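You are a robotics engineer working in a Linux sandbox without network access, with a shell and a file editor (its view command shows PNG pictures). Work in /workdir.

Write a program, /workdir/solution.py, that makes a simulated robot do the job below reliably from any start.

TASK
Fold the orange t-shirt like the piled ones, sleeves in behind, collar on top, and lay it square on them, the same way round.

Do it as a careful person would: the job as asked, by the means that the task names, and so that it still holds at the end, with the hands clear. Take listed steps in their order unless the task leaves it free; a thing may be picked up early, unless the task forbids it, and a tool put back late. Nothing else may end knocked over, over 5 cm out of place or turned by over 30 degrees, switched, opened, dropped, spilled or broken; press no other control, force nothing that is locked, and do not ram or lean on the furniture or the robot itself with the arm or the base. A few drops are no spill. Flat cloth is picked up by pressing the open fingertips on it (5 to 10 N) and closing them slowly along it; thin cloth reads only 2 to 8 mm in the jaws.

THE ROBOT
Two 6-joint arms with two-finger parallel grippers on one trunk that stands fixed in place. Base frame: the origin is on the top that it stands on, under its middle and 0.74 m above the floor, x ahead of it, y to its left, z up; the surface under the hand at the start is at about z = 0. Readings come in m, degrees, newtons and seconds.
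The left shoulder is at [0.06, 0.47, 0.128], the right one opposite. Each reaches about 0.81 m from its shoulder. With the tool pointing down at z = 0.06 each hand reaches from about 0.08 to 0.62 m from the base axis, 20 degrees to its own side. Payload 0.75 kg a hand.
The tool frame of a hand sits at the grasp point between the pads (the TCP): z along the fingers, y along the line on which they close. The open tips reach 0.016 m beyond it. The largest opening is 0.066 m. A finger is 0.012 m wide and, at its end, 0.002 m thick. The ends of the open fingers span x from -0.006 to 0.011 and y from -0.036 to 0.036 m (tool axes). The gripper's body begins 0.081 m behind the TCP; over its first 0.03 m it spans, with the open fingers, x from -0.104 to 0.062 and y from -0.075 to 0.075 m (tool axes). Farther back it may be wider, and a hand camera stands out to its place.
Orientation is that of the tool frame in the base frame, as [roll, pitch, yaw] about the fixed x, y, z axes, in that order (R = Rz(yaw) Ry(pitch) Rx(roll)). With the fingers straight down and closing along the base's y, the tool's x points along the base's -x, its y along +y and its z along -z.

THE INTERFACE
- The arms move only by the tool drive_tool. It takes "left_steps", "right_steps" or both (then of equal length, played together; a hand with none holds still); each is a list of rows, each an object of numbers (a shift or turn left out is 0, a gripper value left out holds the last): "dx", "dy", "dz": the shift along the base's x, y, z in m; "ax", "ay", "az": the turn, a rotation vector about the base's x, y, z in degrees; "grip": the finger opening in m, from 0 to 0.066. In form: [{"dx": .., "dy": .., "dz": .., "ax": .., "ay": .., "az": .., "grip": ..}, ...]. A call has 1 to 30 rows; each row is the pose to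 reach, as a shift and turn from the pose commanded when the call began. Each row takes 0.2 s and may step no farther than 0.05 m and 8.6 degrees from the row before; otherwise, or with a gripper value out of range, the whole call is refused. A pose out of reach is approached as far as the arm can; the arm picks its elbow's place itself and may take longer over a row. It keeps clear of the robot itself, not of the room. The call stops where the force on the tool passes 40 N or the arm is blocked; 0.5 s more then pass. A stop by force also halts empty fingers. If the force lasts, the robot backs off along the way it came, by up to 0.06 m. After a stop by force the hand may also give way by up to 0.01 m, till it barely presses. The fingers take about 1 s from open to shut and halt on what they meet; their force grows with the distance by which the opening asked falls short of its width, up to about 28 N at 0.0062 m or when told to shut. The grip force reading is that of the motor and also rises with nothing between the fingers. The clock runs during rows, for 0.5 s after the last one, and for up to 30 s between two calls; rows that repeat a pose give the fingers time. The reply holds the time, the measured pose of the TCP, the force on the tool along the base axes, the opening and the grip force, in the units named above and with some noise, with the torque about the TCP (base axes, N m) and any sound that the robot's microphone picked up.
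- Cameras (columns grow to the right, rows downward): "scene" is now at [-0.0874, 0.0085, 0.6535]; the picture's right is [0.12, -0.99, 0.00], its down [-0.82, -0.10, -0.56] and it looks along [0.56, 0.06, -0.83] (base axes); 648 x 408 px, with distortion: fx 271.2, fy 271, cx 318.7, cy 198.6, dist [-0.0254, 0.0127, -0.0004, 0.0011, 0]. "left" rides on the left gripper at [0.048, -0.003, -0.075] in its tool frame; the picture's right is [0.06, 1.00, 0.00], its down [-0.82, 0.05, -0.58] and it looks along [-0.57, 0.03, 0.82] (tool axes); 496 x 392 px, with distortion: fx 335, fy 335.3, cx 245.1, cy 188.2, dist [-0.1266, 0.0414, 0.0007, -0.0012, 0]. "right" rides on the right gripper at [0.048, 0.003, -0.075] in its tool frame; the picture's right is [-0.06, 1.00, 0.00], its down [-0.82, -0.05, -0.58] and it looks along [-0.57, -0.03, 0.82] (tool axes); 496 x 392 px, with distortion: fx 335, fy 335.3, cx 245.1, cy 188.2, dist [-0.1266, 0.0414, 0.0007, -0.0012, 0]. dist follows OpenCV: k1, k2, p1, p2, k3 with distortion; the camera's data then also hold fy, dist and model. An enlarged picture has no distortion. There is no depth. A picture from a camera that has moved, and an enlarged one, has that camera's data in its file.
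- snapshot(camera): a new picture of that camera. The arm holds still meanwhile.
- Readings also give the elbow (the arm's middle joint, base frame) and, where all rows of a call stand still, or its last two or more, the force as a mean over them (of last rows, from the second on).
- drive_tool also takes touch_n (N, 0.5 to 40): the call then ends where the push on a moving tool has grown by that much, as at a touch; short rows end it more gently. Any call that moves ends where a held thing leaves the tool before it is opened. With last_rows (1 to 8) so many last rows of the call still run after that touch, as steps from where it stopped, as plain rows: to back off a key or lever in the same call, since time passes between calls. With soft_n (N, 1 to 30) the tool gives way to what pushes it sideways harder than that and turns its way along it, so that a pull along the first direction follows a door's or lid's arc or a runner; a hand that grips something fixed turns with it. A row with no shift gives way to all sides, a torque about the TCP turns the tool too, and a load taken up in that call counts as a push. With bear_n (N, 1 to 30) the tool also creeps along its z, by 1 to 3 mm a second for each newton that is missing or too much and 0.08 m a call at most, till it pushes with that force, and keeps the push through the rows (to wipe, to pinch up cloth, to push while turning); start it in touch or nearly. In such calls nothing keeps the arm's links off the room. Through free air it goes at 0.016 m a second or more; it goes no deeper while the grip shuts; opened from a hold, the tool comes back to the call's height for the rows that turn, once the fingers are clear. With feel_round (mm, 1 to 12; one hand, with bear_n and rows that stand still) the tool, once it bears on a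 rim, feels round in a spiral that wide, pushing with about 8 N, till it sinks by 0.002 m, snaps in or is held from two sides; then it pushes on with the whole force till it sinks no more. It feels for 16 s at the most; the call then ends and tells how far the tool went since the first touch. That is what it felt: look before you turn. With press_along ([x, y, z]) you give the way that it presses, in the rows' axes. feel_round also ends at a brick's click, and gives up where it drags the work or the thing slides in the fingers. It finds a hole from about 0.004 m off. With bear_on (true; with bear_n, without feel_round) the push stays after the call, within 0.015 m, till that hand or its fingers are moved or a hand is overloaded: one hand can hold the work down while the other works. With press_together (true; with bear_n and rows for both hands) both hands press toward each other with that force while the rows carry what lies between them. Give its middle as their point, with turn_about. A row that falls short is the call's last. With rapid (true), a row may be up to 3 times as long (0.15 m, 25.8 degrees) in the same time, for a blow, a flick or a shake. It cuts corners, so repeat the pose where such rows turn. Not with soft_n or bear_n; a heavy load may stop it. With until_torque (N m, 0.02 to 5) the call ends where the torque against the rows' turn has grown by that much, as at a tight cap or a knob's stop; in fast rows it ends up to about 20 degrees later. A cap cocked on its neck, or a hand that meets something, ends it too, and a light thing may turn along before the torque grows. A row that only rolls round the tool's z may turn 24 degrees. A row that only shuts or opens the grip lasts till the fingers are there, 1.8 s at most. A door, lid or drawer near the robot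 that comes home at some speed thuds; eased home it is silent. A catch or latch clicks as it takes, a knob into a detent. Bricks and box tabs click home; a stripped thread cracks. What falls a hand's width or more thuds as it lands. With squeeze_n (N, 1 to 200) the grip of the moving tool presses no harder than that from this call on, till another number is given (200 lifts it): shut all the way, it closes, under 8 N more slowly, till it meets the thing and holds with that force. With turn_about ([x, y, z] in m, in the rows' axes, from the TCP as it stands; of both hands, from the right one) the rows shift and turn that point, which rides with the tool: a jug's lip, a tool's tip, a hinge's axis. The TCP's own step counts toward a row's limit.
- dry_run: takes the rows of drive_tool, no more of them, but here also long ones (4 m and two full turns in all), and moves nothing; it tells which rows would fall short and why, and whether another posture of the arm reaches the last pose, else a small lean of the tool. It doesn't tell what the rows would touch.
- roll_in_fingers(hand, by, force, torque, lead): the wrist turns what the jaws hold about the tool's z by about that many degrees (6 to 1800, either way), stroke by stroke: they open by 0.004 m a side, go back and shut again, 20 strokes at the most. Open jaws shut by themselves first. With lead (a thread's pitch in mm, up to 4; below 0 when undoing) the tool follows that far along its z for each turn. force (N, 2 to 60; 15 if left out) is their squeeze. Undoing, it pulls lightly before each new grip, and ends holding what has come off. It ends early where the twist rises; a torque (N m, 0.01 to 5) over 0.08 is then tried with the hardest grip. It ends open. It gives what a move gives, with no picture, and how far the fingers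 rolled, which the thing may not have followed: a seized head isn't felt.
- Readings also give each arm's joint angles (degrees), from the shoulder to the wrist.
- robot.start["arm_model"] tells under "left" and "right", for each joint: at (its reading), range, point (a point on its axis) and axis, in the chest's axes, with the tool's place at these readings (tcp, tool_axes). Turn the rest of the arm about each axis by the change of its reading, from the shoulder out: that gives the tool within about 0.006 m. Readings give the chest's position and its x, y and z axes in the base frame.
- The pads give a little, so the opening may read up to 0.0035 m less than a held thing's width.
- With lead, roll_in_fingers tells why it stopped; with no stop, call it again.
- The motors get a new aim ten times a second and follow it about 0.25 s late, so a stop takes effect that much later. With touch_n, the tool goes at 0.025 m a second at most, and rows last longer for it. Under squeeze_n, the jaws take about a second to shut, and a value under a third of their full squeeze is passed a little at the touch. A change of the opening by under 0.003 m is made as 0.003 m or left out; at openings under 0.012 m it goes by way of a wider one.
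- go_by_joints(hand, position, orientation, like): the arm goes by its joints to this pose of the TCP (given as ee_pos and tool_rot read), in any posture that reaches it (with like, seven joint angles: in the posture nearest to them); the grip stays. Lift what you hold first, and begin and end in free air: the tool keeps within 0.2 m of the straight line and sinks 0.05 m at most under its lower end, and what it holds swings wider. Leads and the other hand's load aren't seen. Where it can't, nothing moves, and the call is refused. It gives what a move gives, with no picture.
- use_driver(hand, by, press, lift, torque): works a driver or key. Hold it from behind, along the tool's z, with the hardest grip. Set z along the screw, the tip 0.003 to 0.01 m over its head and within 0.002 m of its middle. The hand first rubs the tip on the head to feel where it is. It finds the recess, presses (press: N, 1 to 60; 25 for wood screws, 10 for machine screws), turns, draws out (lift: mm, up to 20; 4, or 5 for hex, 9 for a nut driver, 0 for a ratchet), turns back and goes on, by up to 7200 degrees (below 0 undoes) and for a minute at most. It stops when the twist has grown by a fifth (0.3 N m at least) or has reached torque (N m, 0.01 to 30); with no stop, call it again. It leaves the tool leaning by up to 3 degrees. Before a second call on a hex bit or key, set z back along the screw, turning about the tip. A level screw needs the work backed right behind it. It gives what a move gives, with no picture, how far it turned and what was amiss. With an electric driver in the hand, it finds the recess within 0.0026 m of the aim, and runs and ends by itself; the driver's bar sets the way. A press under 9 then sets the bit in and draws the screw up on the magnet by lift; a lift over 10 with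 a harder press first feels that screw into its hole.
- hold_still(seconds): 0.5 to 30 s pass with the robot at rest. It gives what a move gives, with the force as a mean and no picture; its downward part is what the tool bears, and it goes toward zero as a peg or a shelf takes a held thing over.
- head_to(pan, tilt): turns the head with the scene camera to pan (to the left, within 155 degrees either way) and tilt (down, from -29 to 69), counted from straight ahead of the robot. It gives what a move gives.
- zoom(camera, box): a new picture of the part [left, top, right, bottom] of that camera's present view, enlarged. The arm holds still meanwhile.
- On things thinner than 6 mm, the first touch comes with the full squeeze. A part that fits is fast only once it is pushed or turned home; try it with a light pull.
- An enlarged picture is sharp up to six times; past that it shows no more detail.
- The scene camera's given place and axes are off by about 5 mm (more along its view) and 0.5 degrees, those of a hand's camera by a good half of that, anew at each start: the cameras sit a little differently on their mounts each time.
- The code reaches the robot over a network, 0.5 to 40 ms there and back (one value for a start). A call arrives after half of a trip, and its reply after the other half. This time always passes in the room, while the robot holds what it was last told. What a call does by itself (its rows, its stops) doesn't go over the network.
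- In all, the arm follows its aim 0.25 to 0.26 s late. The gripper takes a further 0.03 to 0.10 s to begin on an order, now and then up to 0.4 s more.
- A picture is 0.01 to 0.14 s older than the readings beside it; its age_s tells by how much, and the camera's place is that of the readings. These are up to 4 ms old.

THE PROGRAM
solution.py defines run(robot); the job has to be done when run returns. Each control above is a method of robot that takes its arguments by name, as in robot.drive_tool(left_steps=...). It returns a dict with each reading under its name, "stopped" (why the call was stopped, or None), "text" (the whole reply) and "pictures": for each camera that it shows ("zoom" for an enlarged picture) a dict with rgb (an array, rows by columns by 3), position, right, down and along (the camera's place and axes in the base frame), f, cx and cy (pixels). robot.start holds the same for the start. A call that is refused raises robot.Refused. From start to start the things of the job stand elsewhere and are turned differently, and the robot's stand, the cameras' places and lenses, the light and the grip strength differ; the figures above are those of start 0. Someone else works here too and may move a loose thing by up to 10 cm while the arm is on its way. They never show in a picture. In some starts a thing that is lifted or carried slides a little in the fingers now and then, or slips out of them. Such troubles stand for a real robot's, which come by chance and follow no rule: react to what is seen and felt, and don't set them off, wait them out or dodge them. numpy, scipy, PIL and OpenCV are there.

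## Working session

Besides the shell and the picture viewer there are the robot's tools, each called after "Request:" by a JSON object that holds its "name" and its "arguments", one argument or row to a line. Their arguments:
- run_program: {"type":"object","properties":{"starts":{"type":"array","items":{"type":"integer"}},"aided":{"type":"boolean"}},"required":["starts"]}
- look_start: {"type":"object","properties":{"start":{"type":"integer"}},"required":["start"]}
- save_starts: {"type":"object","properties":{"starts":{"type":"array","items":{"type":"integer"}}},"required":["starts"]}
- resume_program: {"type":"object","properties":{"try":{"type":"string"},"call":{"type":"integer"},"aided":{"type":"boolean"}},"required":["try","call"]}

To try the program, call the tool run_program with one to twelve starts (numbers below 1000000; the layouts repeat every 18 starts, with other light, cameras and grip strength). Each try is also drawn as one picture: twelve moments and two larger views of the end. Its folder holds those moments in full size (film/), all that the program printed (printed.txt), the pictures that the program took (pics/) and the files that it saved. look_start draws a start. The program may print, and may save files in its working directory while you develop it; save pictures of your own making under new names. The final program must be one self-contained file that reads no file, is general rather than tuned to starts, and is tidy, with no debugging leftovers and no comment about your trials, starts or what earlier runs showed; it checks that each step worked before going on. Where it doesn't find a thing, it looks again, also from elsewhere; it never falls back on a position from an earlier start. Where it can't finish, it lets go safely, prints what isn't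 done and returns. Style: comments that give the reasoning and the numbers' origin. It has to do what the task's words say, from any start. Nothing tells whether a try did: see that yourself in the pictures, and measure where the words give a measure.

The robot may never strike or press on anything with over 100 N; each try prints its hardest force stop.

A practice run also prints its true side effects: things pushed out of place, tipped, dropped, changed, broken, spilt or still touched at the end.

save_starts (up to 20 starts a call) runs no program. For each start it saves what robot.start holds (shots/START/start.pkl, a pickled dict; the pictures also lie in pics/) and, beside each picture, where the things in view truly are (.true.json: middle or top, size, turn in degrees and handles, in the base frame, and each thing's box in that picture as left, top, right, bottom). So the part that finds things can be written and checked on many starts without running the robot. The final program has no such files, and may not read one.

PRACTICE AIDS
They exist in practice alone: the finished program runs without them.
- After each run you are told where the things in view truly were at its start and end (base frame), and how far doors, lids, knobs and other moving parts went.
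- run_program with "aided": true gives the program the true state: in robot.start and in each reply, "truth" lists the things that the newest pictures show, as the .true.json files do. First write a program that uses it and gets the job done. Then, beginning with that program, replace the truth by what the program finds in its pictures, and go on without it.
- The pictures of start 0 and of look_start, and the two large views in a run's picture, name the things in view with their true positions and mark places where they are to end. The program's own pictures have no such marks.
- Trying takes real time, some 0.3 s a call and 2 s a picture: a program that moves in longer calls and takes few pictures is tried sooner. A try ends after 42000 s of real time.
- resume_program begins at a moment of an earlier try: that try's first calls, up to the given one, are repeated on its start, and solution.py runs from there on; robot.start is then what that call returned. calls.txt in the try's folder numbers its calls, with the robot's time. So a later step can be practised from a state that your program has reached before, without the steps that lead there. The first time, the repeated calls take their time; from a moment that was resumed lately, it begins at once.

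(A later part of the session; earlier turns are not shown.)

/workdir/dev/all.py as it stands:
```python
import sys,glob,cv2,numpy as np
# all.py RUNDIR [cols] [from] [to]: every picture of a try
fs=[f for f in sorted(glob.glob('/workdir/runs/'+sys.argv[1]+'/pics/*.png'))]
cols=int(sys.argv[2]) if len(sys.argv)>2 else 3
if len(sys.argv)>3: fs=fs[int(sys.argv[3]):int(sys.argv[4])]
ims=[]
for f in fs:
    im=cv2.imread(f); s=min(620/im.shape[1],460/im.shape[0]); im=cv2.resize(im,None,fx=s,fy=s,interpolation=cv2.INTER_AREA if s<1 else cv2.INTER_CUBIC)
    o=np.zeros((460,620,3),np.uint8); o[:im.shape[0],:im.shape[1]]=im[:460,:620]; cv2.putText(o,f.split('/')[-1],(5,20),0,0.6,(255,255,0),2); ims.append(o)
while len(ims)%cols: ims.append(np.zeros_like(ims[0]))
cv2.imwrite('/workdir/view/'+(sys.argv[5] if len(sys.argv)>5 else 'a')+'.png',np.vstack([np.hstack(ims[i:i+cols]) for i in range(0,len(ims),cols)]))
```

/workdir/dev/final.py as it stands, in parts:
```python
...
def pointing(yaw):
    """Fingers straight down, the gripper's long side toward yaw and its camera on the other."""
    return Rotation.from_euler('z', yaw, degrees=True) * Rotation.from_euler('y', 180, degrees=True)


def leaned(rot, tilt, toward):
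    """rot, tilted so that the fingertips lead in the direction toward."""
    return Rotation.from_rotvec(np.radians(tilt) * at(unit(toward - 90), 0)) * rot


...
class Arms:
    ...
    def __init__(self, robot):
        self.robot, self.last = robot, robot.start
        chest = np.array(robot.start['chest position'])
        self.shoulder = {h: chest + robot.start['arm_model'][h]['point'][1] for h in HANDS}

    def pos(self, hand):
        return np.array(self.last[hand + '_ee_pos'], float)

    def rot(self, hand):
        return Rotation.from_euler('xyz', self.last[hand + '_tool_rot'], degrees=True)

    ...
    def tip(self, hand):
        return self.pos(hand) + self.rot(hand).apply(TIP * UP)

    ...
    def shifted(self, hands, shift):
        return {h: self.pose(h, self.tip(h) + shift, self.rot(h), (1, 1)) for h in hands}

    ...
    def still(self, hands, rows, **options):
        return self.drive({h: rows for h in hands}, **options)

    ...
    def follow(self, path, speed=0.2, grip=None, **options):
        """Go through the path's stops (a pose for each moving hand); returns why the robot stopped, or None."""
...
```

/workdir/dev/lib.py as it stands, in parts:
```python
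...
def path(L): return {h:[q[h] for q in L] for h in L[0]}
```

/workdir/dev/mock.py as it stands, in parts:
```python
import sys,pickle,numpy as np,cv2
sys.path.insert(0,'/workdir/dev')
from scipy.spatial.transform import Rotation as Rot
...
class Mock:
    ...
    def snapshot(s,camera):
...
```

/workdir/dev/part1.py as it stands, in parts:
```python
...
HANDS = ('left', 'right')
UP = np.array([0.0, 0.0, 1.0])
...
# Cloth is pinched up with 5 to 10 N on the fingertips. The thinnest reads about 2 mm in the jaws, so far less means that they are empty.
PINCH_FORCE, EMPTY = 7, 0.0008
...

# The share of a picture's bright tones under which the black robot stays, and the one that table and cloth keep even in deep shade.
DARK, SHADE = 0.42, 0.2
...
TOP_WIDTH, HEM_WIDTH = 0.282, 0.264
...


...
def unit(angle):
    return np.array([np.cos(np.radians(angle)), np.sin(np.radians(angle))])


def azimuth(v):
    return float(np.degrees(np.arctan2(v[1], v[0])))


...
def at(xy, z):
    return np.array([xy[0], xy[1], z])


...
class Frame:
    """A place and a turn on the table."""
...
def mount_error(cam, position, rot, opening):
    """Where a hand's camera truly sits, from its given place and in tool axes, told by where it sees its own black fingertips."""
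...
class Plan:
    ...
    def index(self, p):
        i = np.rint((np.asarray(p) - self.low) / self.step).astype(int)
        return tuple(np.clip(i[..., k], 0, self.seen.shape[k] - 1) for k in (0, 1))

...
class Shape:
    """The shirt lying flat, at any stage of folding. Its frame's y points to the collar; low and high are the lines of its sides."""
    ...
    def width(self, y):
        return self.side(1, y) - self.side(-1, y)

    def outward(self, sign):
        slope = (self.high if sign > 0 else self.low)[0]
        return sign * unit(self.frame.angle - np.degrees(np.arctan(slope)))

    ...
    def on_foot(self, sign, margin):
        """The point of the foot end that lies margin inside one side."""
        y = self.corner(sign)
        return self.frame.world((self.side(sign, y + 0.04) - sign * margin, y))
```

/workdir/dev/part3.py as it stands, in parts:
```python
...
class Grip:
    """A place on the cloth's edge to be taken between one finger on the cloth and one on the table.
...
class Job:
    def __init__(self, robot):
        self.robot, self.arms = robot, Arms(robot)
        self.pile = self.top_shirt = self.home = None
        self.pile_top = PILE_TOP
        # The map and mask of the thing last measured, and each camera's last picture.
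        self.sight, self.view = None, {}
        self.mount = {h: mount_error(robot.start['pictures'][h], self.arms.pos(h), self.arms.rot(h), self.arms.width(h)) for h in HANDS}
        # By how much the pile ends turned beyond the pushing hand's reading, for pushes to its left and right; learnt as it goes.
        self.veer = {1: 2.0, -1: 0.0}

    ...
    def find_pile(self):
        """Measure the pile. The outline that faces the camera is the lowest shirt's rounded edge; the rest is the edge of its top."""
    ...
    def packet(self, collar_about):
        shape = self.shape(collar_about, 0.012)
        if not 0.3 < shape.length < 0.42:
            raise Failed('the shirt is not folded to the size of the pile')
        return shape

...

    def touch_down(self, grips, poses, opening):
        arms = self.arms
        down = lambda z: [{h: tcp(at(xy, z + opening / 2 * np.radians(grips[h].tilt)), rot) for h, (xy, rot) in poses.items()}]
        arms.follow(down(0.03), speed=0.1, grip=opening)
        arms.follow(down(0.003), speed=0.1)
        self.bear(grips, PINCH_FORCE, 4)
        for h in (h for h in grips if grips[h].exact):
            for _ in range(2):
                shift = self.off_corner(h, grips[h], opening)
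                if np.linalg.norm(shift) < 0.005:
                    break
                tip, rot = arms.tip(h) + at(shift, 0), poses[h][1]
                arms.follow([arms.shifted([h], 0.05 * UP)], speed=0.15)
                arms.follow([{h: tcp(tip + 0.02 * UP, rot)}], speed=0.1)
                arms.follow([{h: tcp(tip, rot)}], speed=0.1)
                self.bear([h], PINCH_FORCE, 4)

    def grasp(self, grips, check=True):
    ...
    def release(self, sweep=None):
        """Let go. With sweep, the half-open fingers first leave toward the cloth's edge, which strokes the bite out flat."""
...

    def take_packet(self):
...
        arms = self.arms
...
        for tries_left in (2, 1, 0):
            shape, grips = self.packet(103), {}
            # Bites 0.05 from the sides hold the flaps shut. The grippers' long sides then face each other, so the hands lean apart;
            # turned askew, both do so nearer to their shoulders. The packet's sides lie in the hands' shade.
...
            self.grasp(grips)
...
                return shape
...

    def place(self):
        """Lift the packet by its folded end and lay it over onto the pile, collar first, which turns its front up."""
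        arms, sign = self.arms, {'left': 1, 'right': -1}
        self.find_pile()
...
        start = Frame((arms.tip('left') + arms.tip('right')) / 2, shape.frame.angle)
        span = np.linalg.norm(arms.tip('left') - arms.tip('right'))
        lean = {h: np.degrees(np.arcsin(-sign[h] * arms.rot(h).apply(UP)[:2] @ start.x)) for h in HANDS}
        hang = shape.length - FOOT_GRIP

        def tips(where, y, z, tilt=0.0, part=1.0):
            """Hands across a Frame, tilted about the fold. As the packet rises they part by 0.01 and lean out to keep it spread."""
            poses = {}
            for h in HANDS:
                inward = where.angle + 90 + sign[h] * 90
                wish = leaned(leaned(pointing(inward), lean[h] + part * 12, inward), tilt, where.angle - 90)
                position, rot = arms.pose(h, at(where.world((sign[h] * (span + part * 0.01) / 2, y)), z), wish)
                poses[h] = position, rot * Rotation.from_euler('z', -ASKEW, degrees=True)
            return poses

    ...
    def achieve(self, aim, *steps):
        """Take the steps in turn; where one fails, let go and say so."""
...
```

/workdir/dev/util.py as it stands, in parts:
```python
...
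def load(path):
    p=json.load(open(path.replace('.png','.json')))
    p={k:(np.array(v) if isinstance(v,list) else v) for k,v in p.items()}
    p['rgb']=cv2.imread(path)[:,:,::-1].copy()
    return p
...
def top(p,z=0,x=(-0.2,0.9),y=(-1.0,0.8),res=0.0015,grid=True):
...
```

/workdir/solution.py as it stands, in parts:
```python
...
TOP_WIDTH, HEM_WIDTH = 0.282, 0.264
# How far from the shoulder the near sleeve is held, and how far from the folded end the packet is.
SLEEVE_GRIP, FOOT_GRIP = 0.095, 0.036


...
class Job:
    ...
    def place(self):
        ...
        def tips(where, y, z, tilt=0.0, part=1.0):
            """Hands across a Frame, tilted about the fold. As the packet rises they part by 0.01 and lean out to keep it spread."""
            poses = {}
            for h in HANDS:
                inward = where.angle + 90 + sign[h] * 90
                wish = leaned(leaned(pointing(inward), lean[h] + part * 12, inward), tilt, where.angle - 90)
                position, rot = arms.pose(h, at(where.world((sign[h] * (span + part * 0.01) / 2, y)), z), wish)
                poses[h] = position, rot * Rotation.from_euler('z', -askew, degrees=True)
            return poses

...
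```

```bash
cd /workdir && python - <<'E'
p='dev/part3.py'
s=open(p).read()
old=s[s.index("    def place(self):"):s.index("        start = Frame((arms.tip('left') + arms.tip('right')) / 2, shape.frame.angle)")]
new='''    def take_packet(self):
        """Take the packet by its folded end, with all its layers in both jaws; returns its Shape."""
        arms = self.arms
        # Depths and tilts for each hand, in turn. A bite is thin where the inner finger lands too near the fold or too high to
        # gather the flap, or else where the outer one passes over the lowest layers.
        bites = {h: [(FOOT_GRIP, 12), (FOOT_GRIP + 0.005, 8), (FOOT_GRIP + 0.005, 15)] for h in HANDS}
        for tries_left in (2, 1, 0):
            shape, grips = self.packet(103), {}
            # Bites 0.05 from the sides hold the flaps shut. The grippers' long sides then face each other, so the hands lean apart;
            # turned askew, both do so nearer to their shoulders. The packet's sides lie in the hands' shade.
            for h, sign, apart in zip(HANDS, (1, -1), (18, 24)):
                yaw, (deep, tilt) = shape.frame.angle + 90 + sign * 90 + ASKEW, bites[h][0]
                grips[h] = Grip(shape.on_foot(sign, 0.05), -shape.frame.y, leaned(pointing(yaw), apart, yaw), shape.outward(sign),
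                                margin=0.05, deep=deep, tilt=tilt, inset=0.025, dark=SHADE)
            self.grasp(grips)
            thin = [h for h in HANDS if arms.width(h) < FULL_BITE]
            if not thin or not tries_left:
                return shape
            for h in thin:
                bites[h].pop(0)
            # Both hands begin anew, from a fold stroked flat again, so that their bites are equally deep.
            arms.follow([arms.shifted(HANDS, 0.022 * UP)], speed=0.1)
            self.release(at(-0.03 * shape.frame.y, 0.004))

    def place(self):
        """Lift the packet by its folded end and lay it over onto the pile, collar first, which turns its front up."""
        arms, sign = self.arms, {'left': 1, 'right': -1}
        self.find_pile()
        pile, shape = self.top_shirt, self.take_packet()
'''
s=s.replace(old,new).replace("Rotation.from_euler('z', -askew, degrees=True)","Rotation.from_euler('z', -ASKEW, degrees=True)")
open(p,'w').write(s)
p='dev/part1.py'
s=open(p).read()
old="""PINCH_FORCE, EMPTY = 7, 0.0008
"""
new="""PINCH_FORCE, EMPTY = 7, 0.0008
# The eight layers at the packet's folded end read 6 to 9 mm. With fewer in the jaws a flap sags open as it hangs.
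FULL_BITE = 0.0055
"""
assert old in s; s=s.replace(old,new)
old="""# How far from the shoulder the near sleeve is held, and how far from the folded end the packet is.
SLEEVE_GRIP, FOOT_GRIP = 0.095, 0.036
"""
new="""# How far from the shoulder the near sleeve is held, how far from the folded end the packet is, and how far askew the hands hold that.
SLEEVE_GRIP, FOOT_GRIP, ASKEW = 0.095, 0.036, 10
"""
assert old in s; s=s.replace(old,new)
open(p,'w').write(s)
E
cat dev/part1.py dev/part2.py dev/part3.py > dev/final.py && awk 'length>140' dev/final.py; grep -n "askew" dev/final.py; grep -n "width" dev/mock.py dev/t6.py | head; timeout 550 python dev/t6.py 2>&1 | grep -E '^t |Error|Failed|====='
cat > dev/res_e.py <<'E'
import sys,pickle,types; sys.path.insert(0,'/workdir/dev')
import numpy as np
np.set_printoptions(precision=3,suppress=True)
src=open('/workdir/dev/final.py').read().replace("        for tries_left in (2, 1, 0):\n            shape, grips","        for h in self.was_thin: bites[h].pop(0)\n        for tries_left in (1, 0):\n            shape, grips")
F=types.ModuleType('F'); exec(src,F.__dict__)
from types import SimpleNamespace as N
def run(robot):
    class Proxy:
        Refused=robot.Refused; start=dict(pickle.load(open('/workdir/shots/13/start.pkl','rb')),arm_model=robot.start['arm_model'])
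        def __getattr__(s,n): return getattr(robot,n)
    job=F.Job(Proxy()); arms=job.arms; arms.last=robot.start; H=F.HANDS
    def show(w): print(w,*[f"{h} {arms.tip(h)} {arms.rot(h).apply(F.UP)} w {arms.width(h)}" for h in H])
    show('first bite'); job.was_thin=[h for h in H if arms.width(h)<F.FULL_BITE] or ['right']
    for h in H: robot.snapshot(camera=h)
    y=F.unit(F.azimuth(arms.tip('left')-arms.tip('right'))+90)
    arms.follow([arms.shifted(H,0.022*F.UP)],speed=0.1); show('lifted'); job.release(F.at(-0.03*y,0.004))
    arms.still(H,[{'grip':0.066}])
    job.mount={h:F.mount_error(robot.snapshot(camera=h)['pictures'][h],arms.pos(h),arms.rot(h),arms.width(h)) for h in H}; print(job.mount)
    job.pile=F.Frame((0.405,-0.16),12.5)
    for name in ('grasp','carry','touch_down'):
        def wrapped(*a,_f=getattr(job,name),_n=name,**k):
            r=_f(*a,**k); show(_n); return r
        setattr(job,name,wrapped)
    op=job.on_pile
    def on_pile(p): r=op(p); print('on pile',p.origin,p.angle,r); return r
    job.on_pile=on_pile
    job.achieve('place',job.place)
E
cp dev/res_e.py solution.py; python -c "import solution; print('was_thin' in solution.src)"
```

```text
46:# How far from the shoulder the near sleeve is held, how far from the folded end the packet is, and how far askew the hands hold that.
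1090:            # turned askew, both do so nearer to their shoulders. The packet's sides lie in the hands' shade.
dev/mock.py:34:        for h in s.p: r.update({h+'_ee_pos':s.p[h].copy(),h+'_tool_rot':s.R[h].as_euler('xyz',degrees=True),h+'_width':s.w[h],h+'_gripper_force':28,h+'_wrist_force':[0,0,s.f[h]]})
=====
t 257.10000000000014
=====
t 255.3000000000001
=====
t 252.70000000000013
True
```

Request:
{"name": "resume_program", "arguments": {
  "try": "025_start139",
  "call": 169
}}

```text
start 139: the program ran to its end; ended at 328 s after 75 calls; force stops 0; side effects: work pile was pushed out of place; picture: runs/032_start139/film.png
truly, at the start (base frame, m): work t-shirt middle [0.364, -0.03, 0.007], its own corners (two of the hem, then the upper outer ends) [[0.559, 0.093, 0.002], [0.259, -0.304, 0.002], [0.257, -0.358, 0.008], [0.627, 0.25, 0.018]], the middle of its top edge [0.328, 0.017, 0.01], 46% lying open
truly, at the end (base frame, m): work t-shirt middle [0.386, -0.156, 0.045], its own corners (two of the hem, then the upper outer ends) [[0.483, -0.039, 0.042], [0.493, -0.23, 0.041], [0.53, -0.29, 0.001], [0.435, -0.088, 0.044]], the middle of its top edge [0.558, -0.078, 0.041], 35% lying open
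] w 0.0546
grasp left [0.428 0.118 0.007] [-0.105  0.227 -0.968] w 0.0078 right [0.252 0.067 0.004] [ 0.352  0.288 -0.891] w 0.0036
touch_down left [0.434 0.09  0.009] [ 0.148  0.31  -0.939] w 0.0543 right [0.261 0.041 0.004] [ 0.343  0.355 -0.87 ] w 0.0552
grasp left [0.433 0.091 0.009] [ 0.149  0.314 -0.938] w 0.0071 right [0.258 0.044 0.004] [ 0.343  0.37  -0.863] w 0.0042
carry left [0.434 0.13  0.38 ] [ 0.164 -0.632 -0.757] w 0.0066 right [0.248 0.102 0.363] [ 0.391  0.69  -0.609] w 0.0034
carry left [ 0.569 -0.039  0.396] [ 0.909 -0.35   0.226] w 0.0064 right [ 0.603 -0.222  0.409] [ 0.592  0.574 -0.565] w 0.0034
carry left [ 0.269 -0.089  0.109] [ 0.476 -0.109 -0.872] w 0.0064 right [ 0.305 -0.29   0.107] [ 0.121  0.635 -0.763] w 0.0034
carry left [ 0.242 -0.099  0.061] [ 0.494 -0.065 -0.867] w 0.0069 right [ 0.269 -0.293  0.062] [ 0.125  0.622 -0.773] w 0.0034
on pile [ 0.404 -0.159] 12.305257880039818 (np.float64(0.1449999999999999), np.float64(-0.17699999999999994), array([0.174, 0.014]))
carry left [ 0.573 -0.051  0.356] [ 0.902 -0.391  0.181] w 0.0064 right [ 0.615 -0.219  0.366] [ 0.628  0.529 -0.571] w 0.0034
carry left [ 0.56  -0.021  0.422] [ 0.922 -0.262  0.285] w 0.0064 right [ 0.604 -0.205  0.404] [ 0.637  0.586 -0.501] w 0.0034
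carry left [ 0.266 -0.08   0.096] [ 0.337 -0.104 -0.936] w 0.0063 right [ 0.304 -0.283  0.112] [ 0.092  0.64  -0.763] w 0.0034
carry left [ 0.232 -0.096  0.065] [ 0.299 -0.094 -0.949] w 0.0064 right [ 0.272 -0.287  0.063] [ 0.107  0.631 -0.768] w 0.0034
on pile [ 0.404 -0.159] 12.305257880039818 (np.float64(0.16999999999999993), np.float64(-0.18099999999999994), array([0.165, 0.034]))
carry left [ 0.568 -0.036  0.367] [ 0.938 -0.275  0.21 ] w 0.0062 right [ 0.612 -0.206  0.367] [ 0.604  0.576 -0.55 ] w 0.0034
carry left [ 0.566 -0.023  0.389] [ 0.952 -0.283  0.115] w 0.0062 right [ 0.611 -0.201  0.396] [ 0.675  0.543 -0.5  ] w 0.0034
carry left [ 0.26  -0.076  0.124] [ 0.357 -0.119 -0.926] w 0.0062 right [ 0.299 -0.277  0.118] [ 0.092  0.649 -0.755] w 0.0034
carry left [ 0.23  -0.093  0.064] [ 0.301 -0.088 -0.949] w 0.0063 right [ 0.271 -0.286  0.062] [ 0.098  0.63  -0.771] w 0.0034
on pile [ 0.404 -0.159] 12.305257880039818 (np.float64(0.17899999999999994), np.float64(-0.16899999999999993), array([0.164, 0.046]))
on pile [ 0.404 -0.159] 12.305257880039818 (np.float64(0.17899999999999994), np.float64(-0.16899999999999993), array([0.162, 0.046]))
Not done: place; its sides or its collar are more than 0.025 m off.
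```

```bash
cd /workdir; cp dev/final.py solution.py; r=$(ls runs | tail -1); ls runs/$r/pics | grep png | tr '\n' ' '; python dev/all.py $r 4 0 24 a; grep -n "s.w\[" dev/mock.py
```

```text
200_left.png 201_right.png 208_left.png 209_right.png 212_scene.png 214_scene.png 216_scene.png 217_left.png 218_right.png 220_left.png 221_right.png 234_scene.png 236_scene.png 237_left.png 238_right.png 240_left.png 241_right.png 248_scene.png 251_left.png 252_right.png 254_zoom.png 259_left.png 260_right.png 262_zoom.png 267_left.png 268_right.png 270_zoom.png 276_zoom.png 34:        for h in s.p: r.update({h+'_ee_pos':s.p[h].copy(),h+'_tool_rot':s.R[h].as_euler('xyz',degrees=True),h+'_width':s.w[h],h+'_gripper_force':28,h+'_wrist_force':[0,0,s.f[h]]})
51:                if 'grip' in r: assert 0<=r['grip']<=0.066; s.w[h]=max(r['grip'],0.0065)
```

View /workdir/view/a.png

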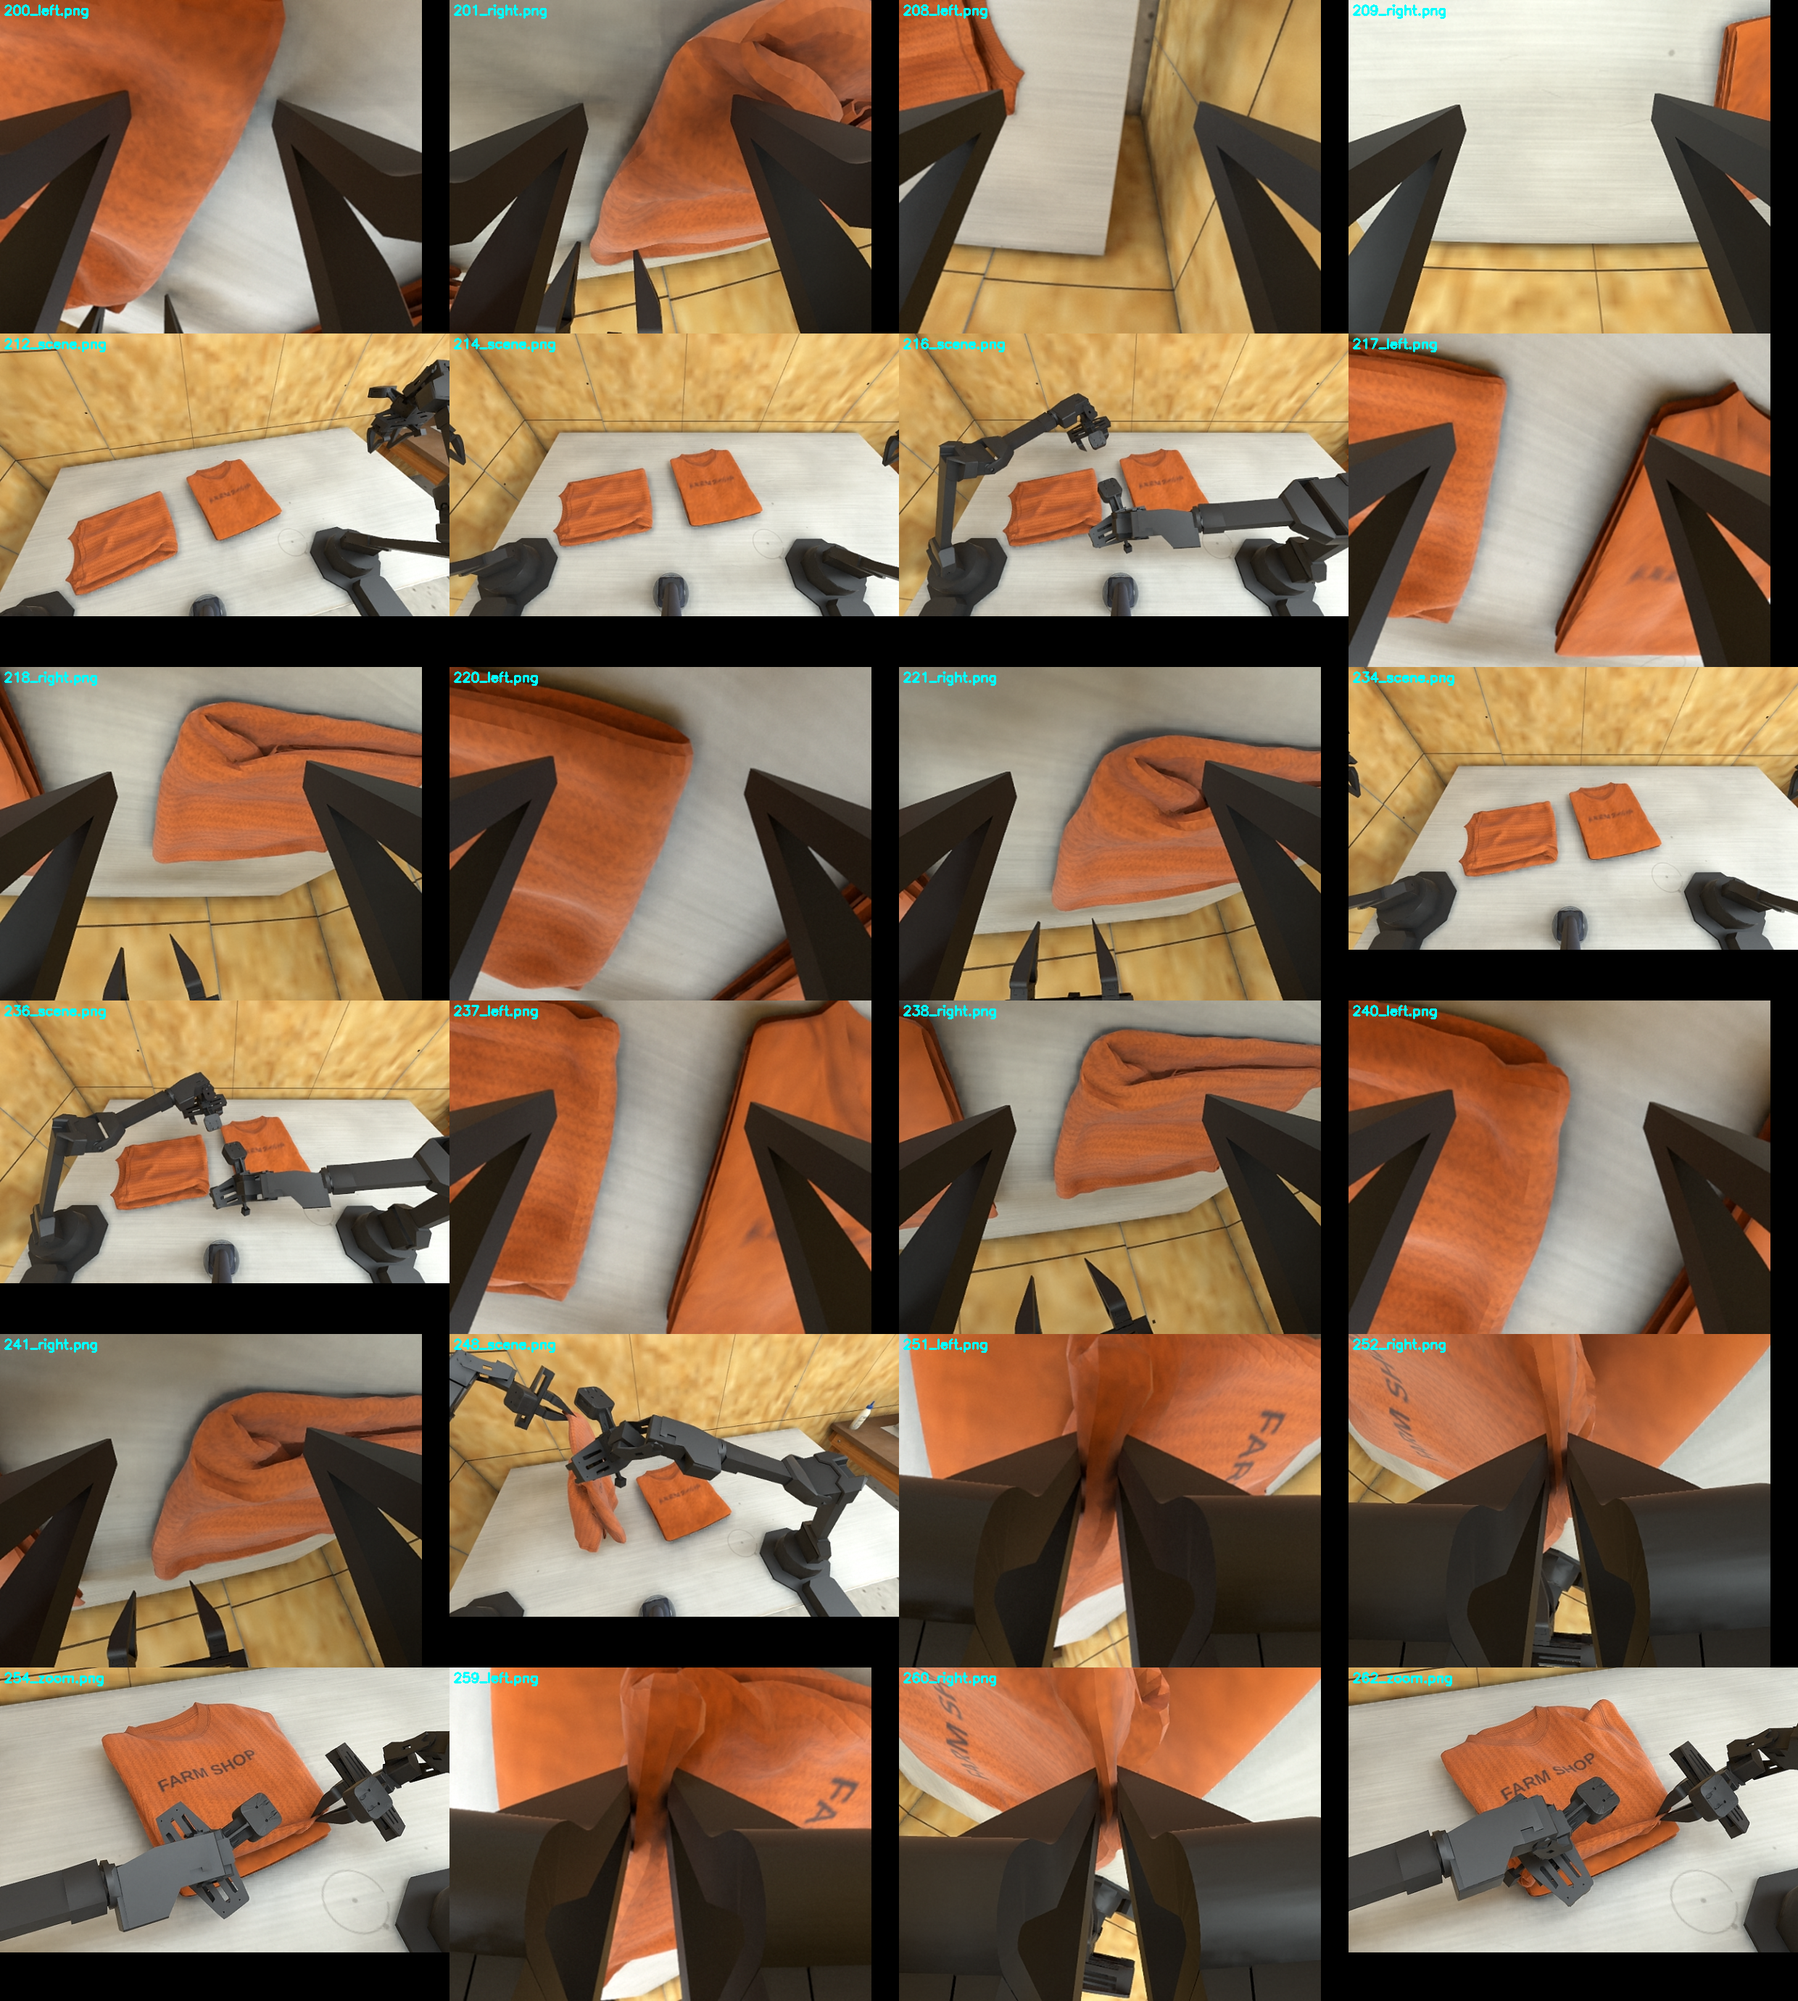

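```bash
cd /workdir; head -12 runs/032_start139/printed.txt | cut -c1-220; python - <<'E'
import sys; sys.path.insert(0,'dev')
from util import *
r='runs/032_start139/pics/'
a=cv2.resize(cv2.imread(r+'218_right.png'),None,fx=1.8,fy=1.8,interpolation=cv2.INTER_CUBIC)
b=top(load(r+'214_scene.png'),0.012,(0.1,0.52),(0.0,0.5),0.000595)
b=cv2.resize(b,(int(b.shape[1]*a.shape[0]/b.shape[0]),a.shape[0]))
f=cv2.imread('runs/025_start139/film.png')
c=np.hstack([cv2.resize(f[y:y+200,x:x+320],None,fx=2.7,fy=2.7,interpolation=cv2.INTER_CUBIC) for x,y in ((960,0),(0,200))])
o=np.hstack([a,b]); W=max(o.shape[1],c.shape[1])
pad=lambda i: np.pad(i,((0,0),(0,W-i.shape[1]),(0,0)))
cv2.imwrite('view/a.png',np.vstack([pad(o),pad(c)]))
E
```

```text
first bite left [0.425 0.123 0.007] [-0.196  0.182 -0.964] w 0.0493 right [0.253 0.071 0.003] [ 0.343  0.331 -0.879] w 0.0503
lifted left [0.423 0.125 0.016] [-0.211  0.196 -0.957] w 0.0498 right [0.251 0.066 0.003] [ 0.334  0.304 -0.892] w 0.0501
{'left': array([0., 0., 0.]), 'right': array([-0.001, -0.   ,  0.001])}
touch_down left [0.43  0.118 0.007] [-0.105  0.222 -0.969] w 0.0545 right [0.256 0.064 0.002] [ 0.353  0.278 -0.893] w 0.0546
grasp left [0.428 0.118 0.007] [-0.105  0.227 -0.968] w 0.0078 right [0.252 0.067 0.004] [ 0.352  0.288 -0.891] w 0.0036
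touch_down left [0.434 0.09  0.009] [ 0.148  0.31  -0.939] w 0.0543 right [0.261 0.041 0.004] [ 0.343  0.355 -0.87 ] w 0.0552
grasp left [0.433 0.091 0.009] [ 0.149  0.314 -0.938] w 0.0071 right [0.258 0.044 0.004] [ 0.343  0.37  -0.863] w 0.0042
carry left [0.434 0.13  0.38 ] [ 0.164 -0.632 -0.757] w 0.0066 right [0.248 0.102 0.363] [ 0.391  0.69  -0.609] w 0.0034
carry left [ 0.569 -0.039  0.396] [ 0.909 -0.35   0.226] w 0.0064 right [ 0.603 -0.222  0.409] [ 0.592  0.574 -0.565] w 0.0034
carry left [ 0.269 -0.089  0.109] [ 0.476 -0.109 -0.872] w 0.0064 right [ 0.305 -0.29   0.107] [ 0.121  0.635 -0.763] w 0.0034
carry left [ 0.242 -0.099  0.061] [ 0.494 -0.065 -0.867] w 0.0069 right [ 0.269 -0.293  0.062] [ 0.125  0.622 -0.773] w 0.0034
on pile [ 0.404 -0.159] 12.305257880039818 (np.float64(0.1449999999999999), np.float64(-0.17699999999999994), array([0.174, 0.014]))
```

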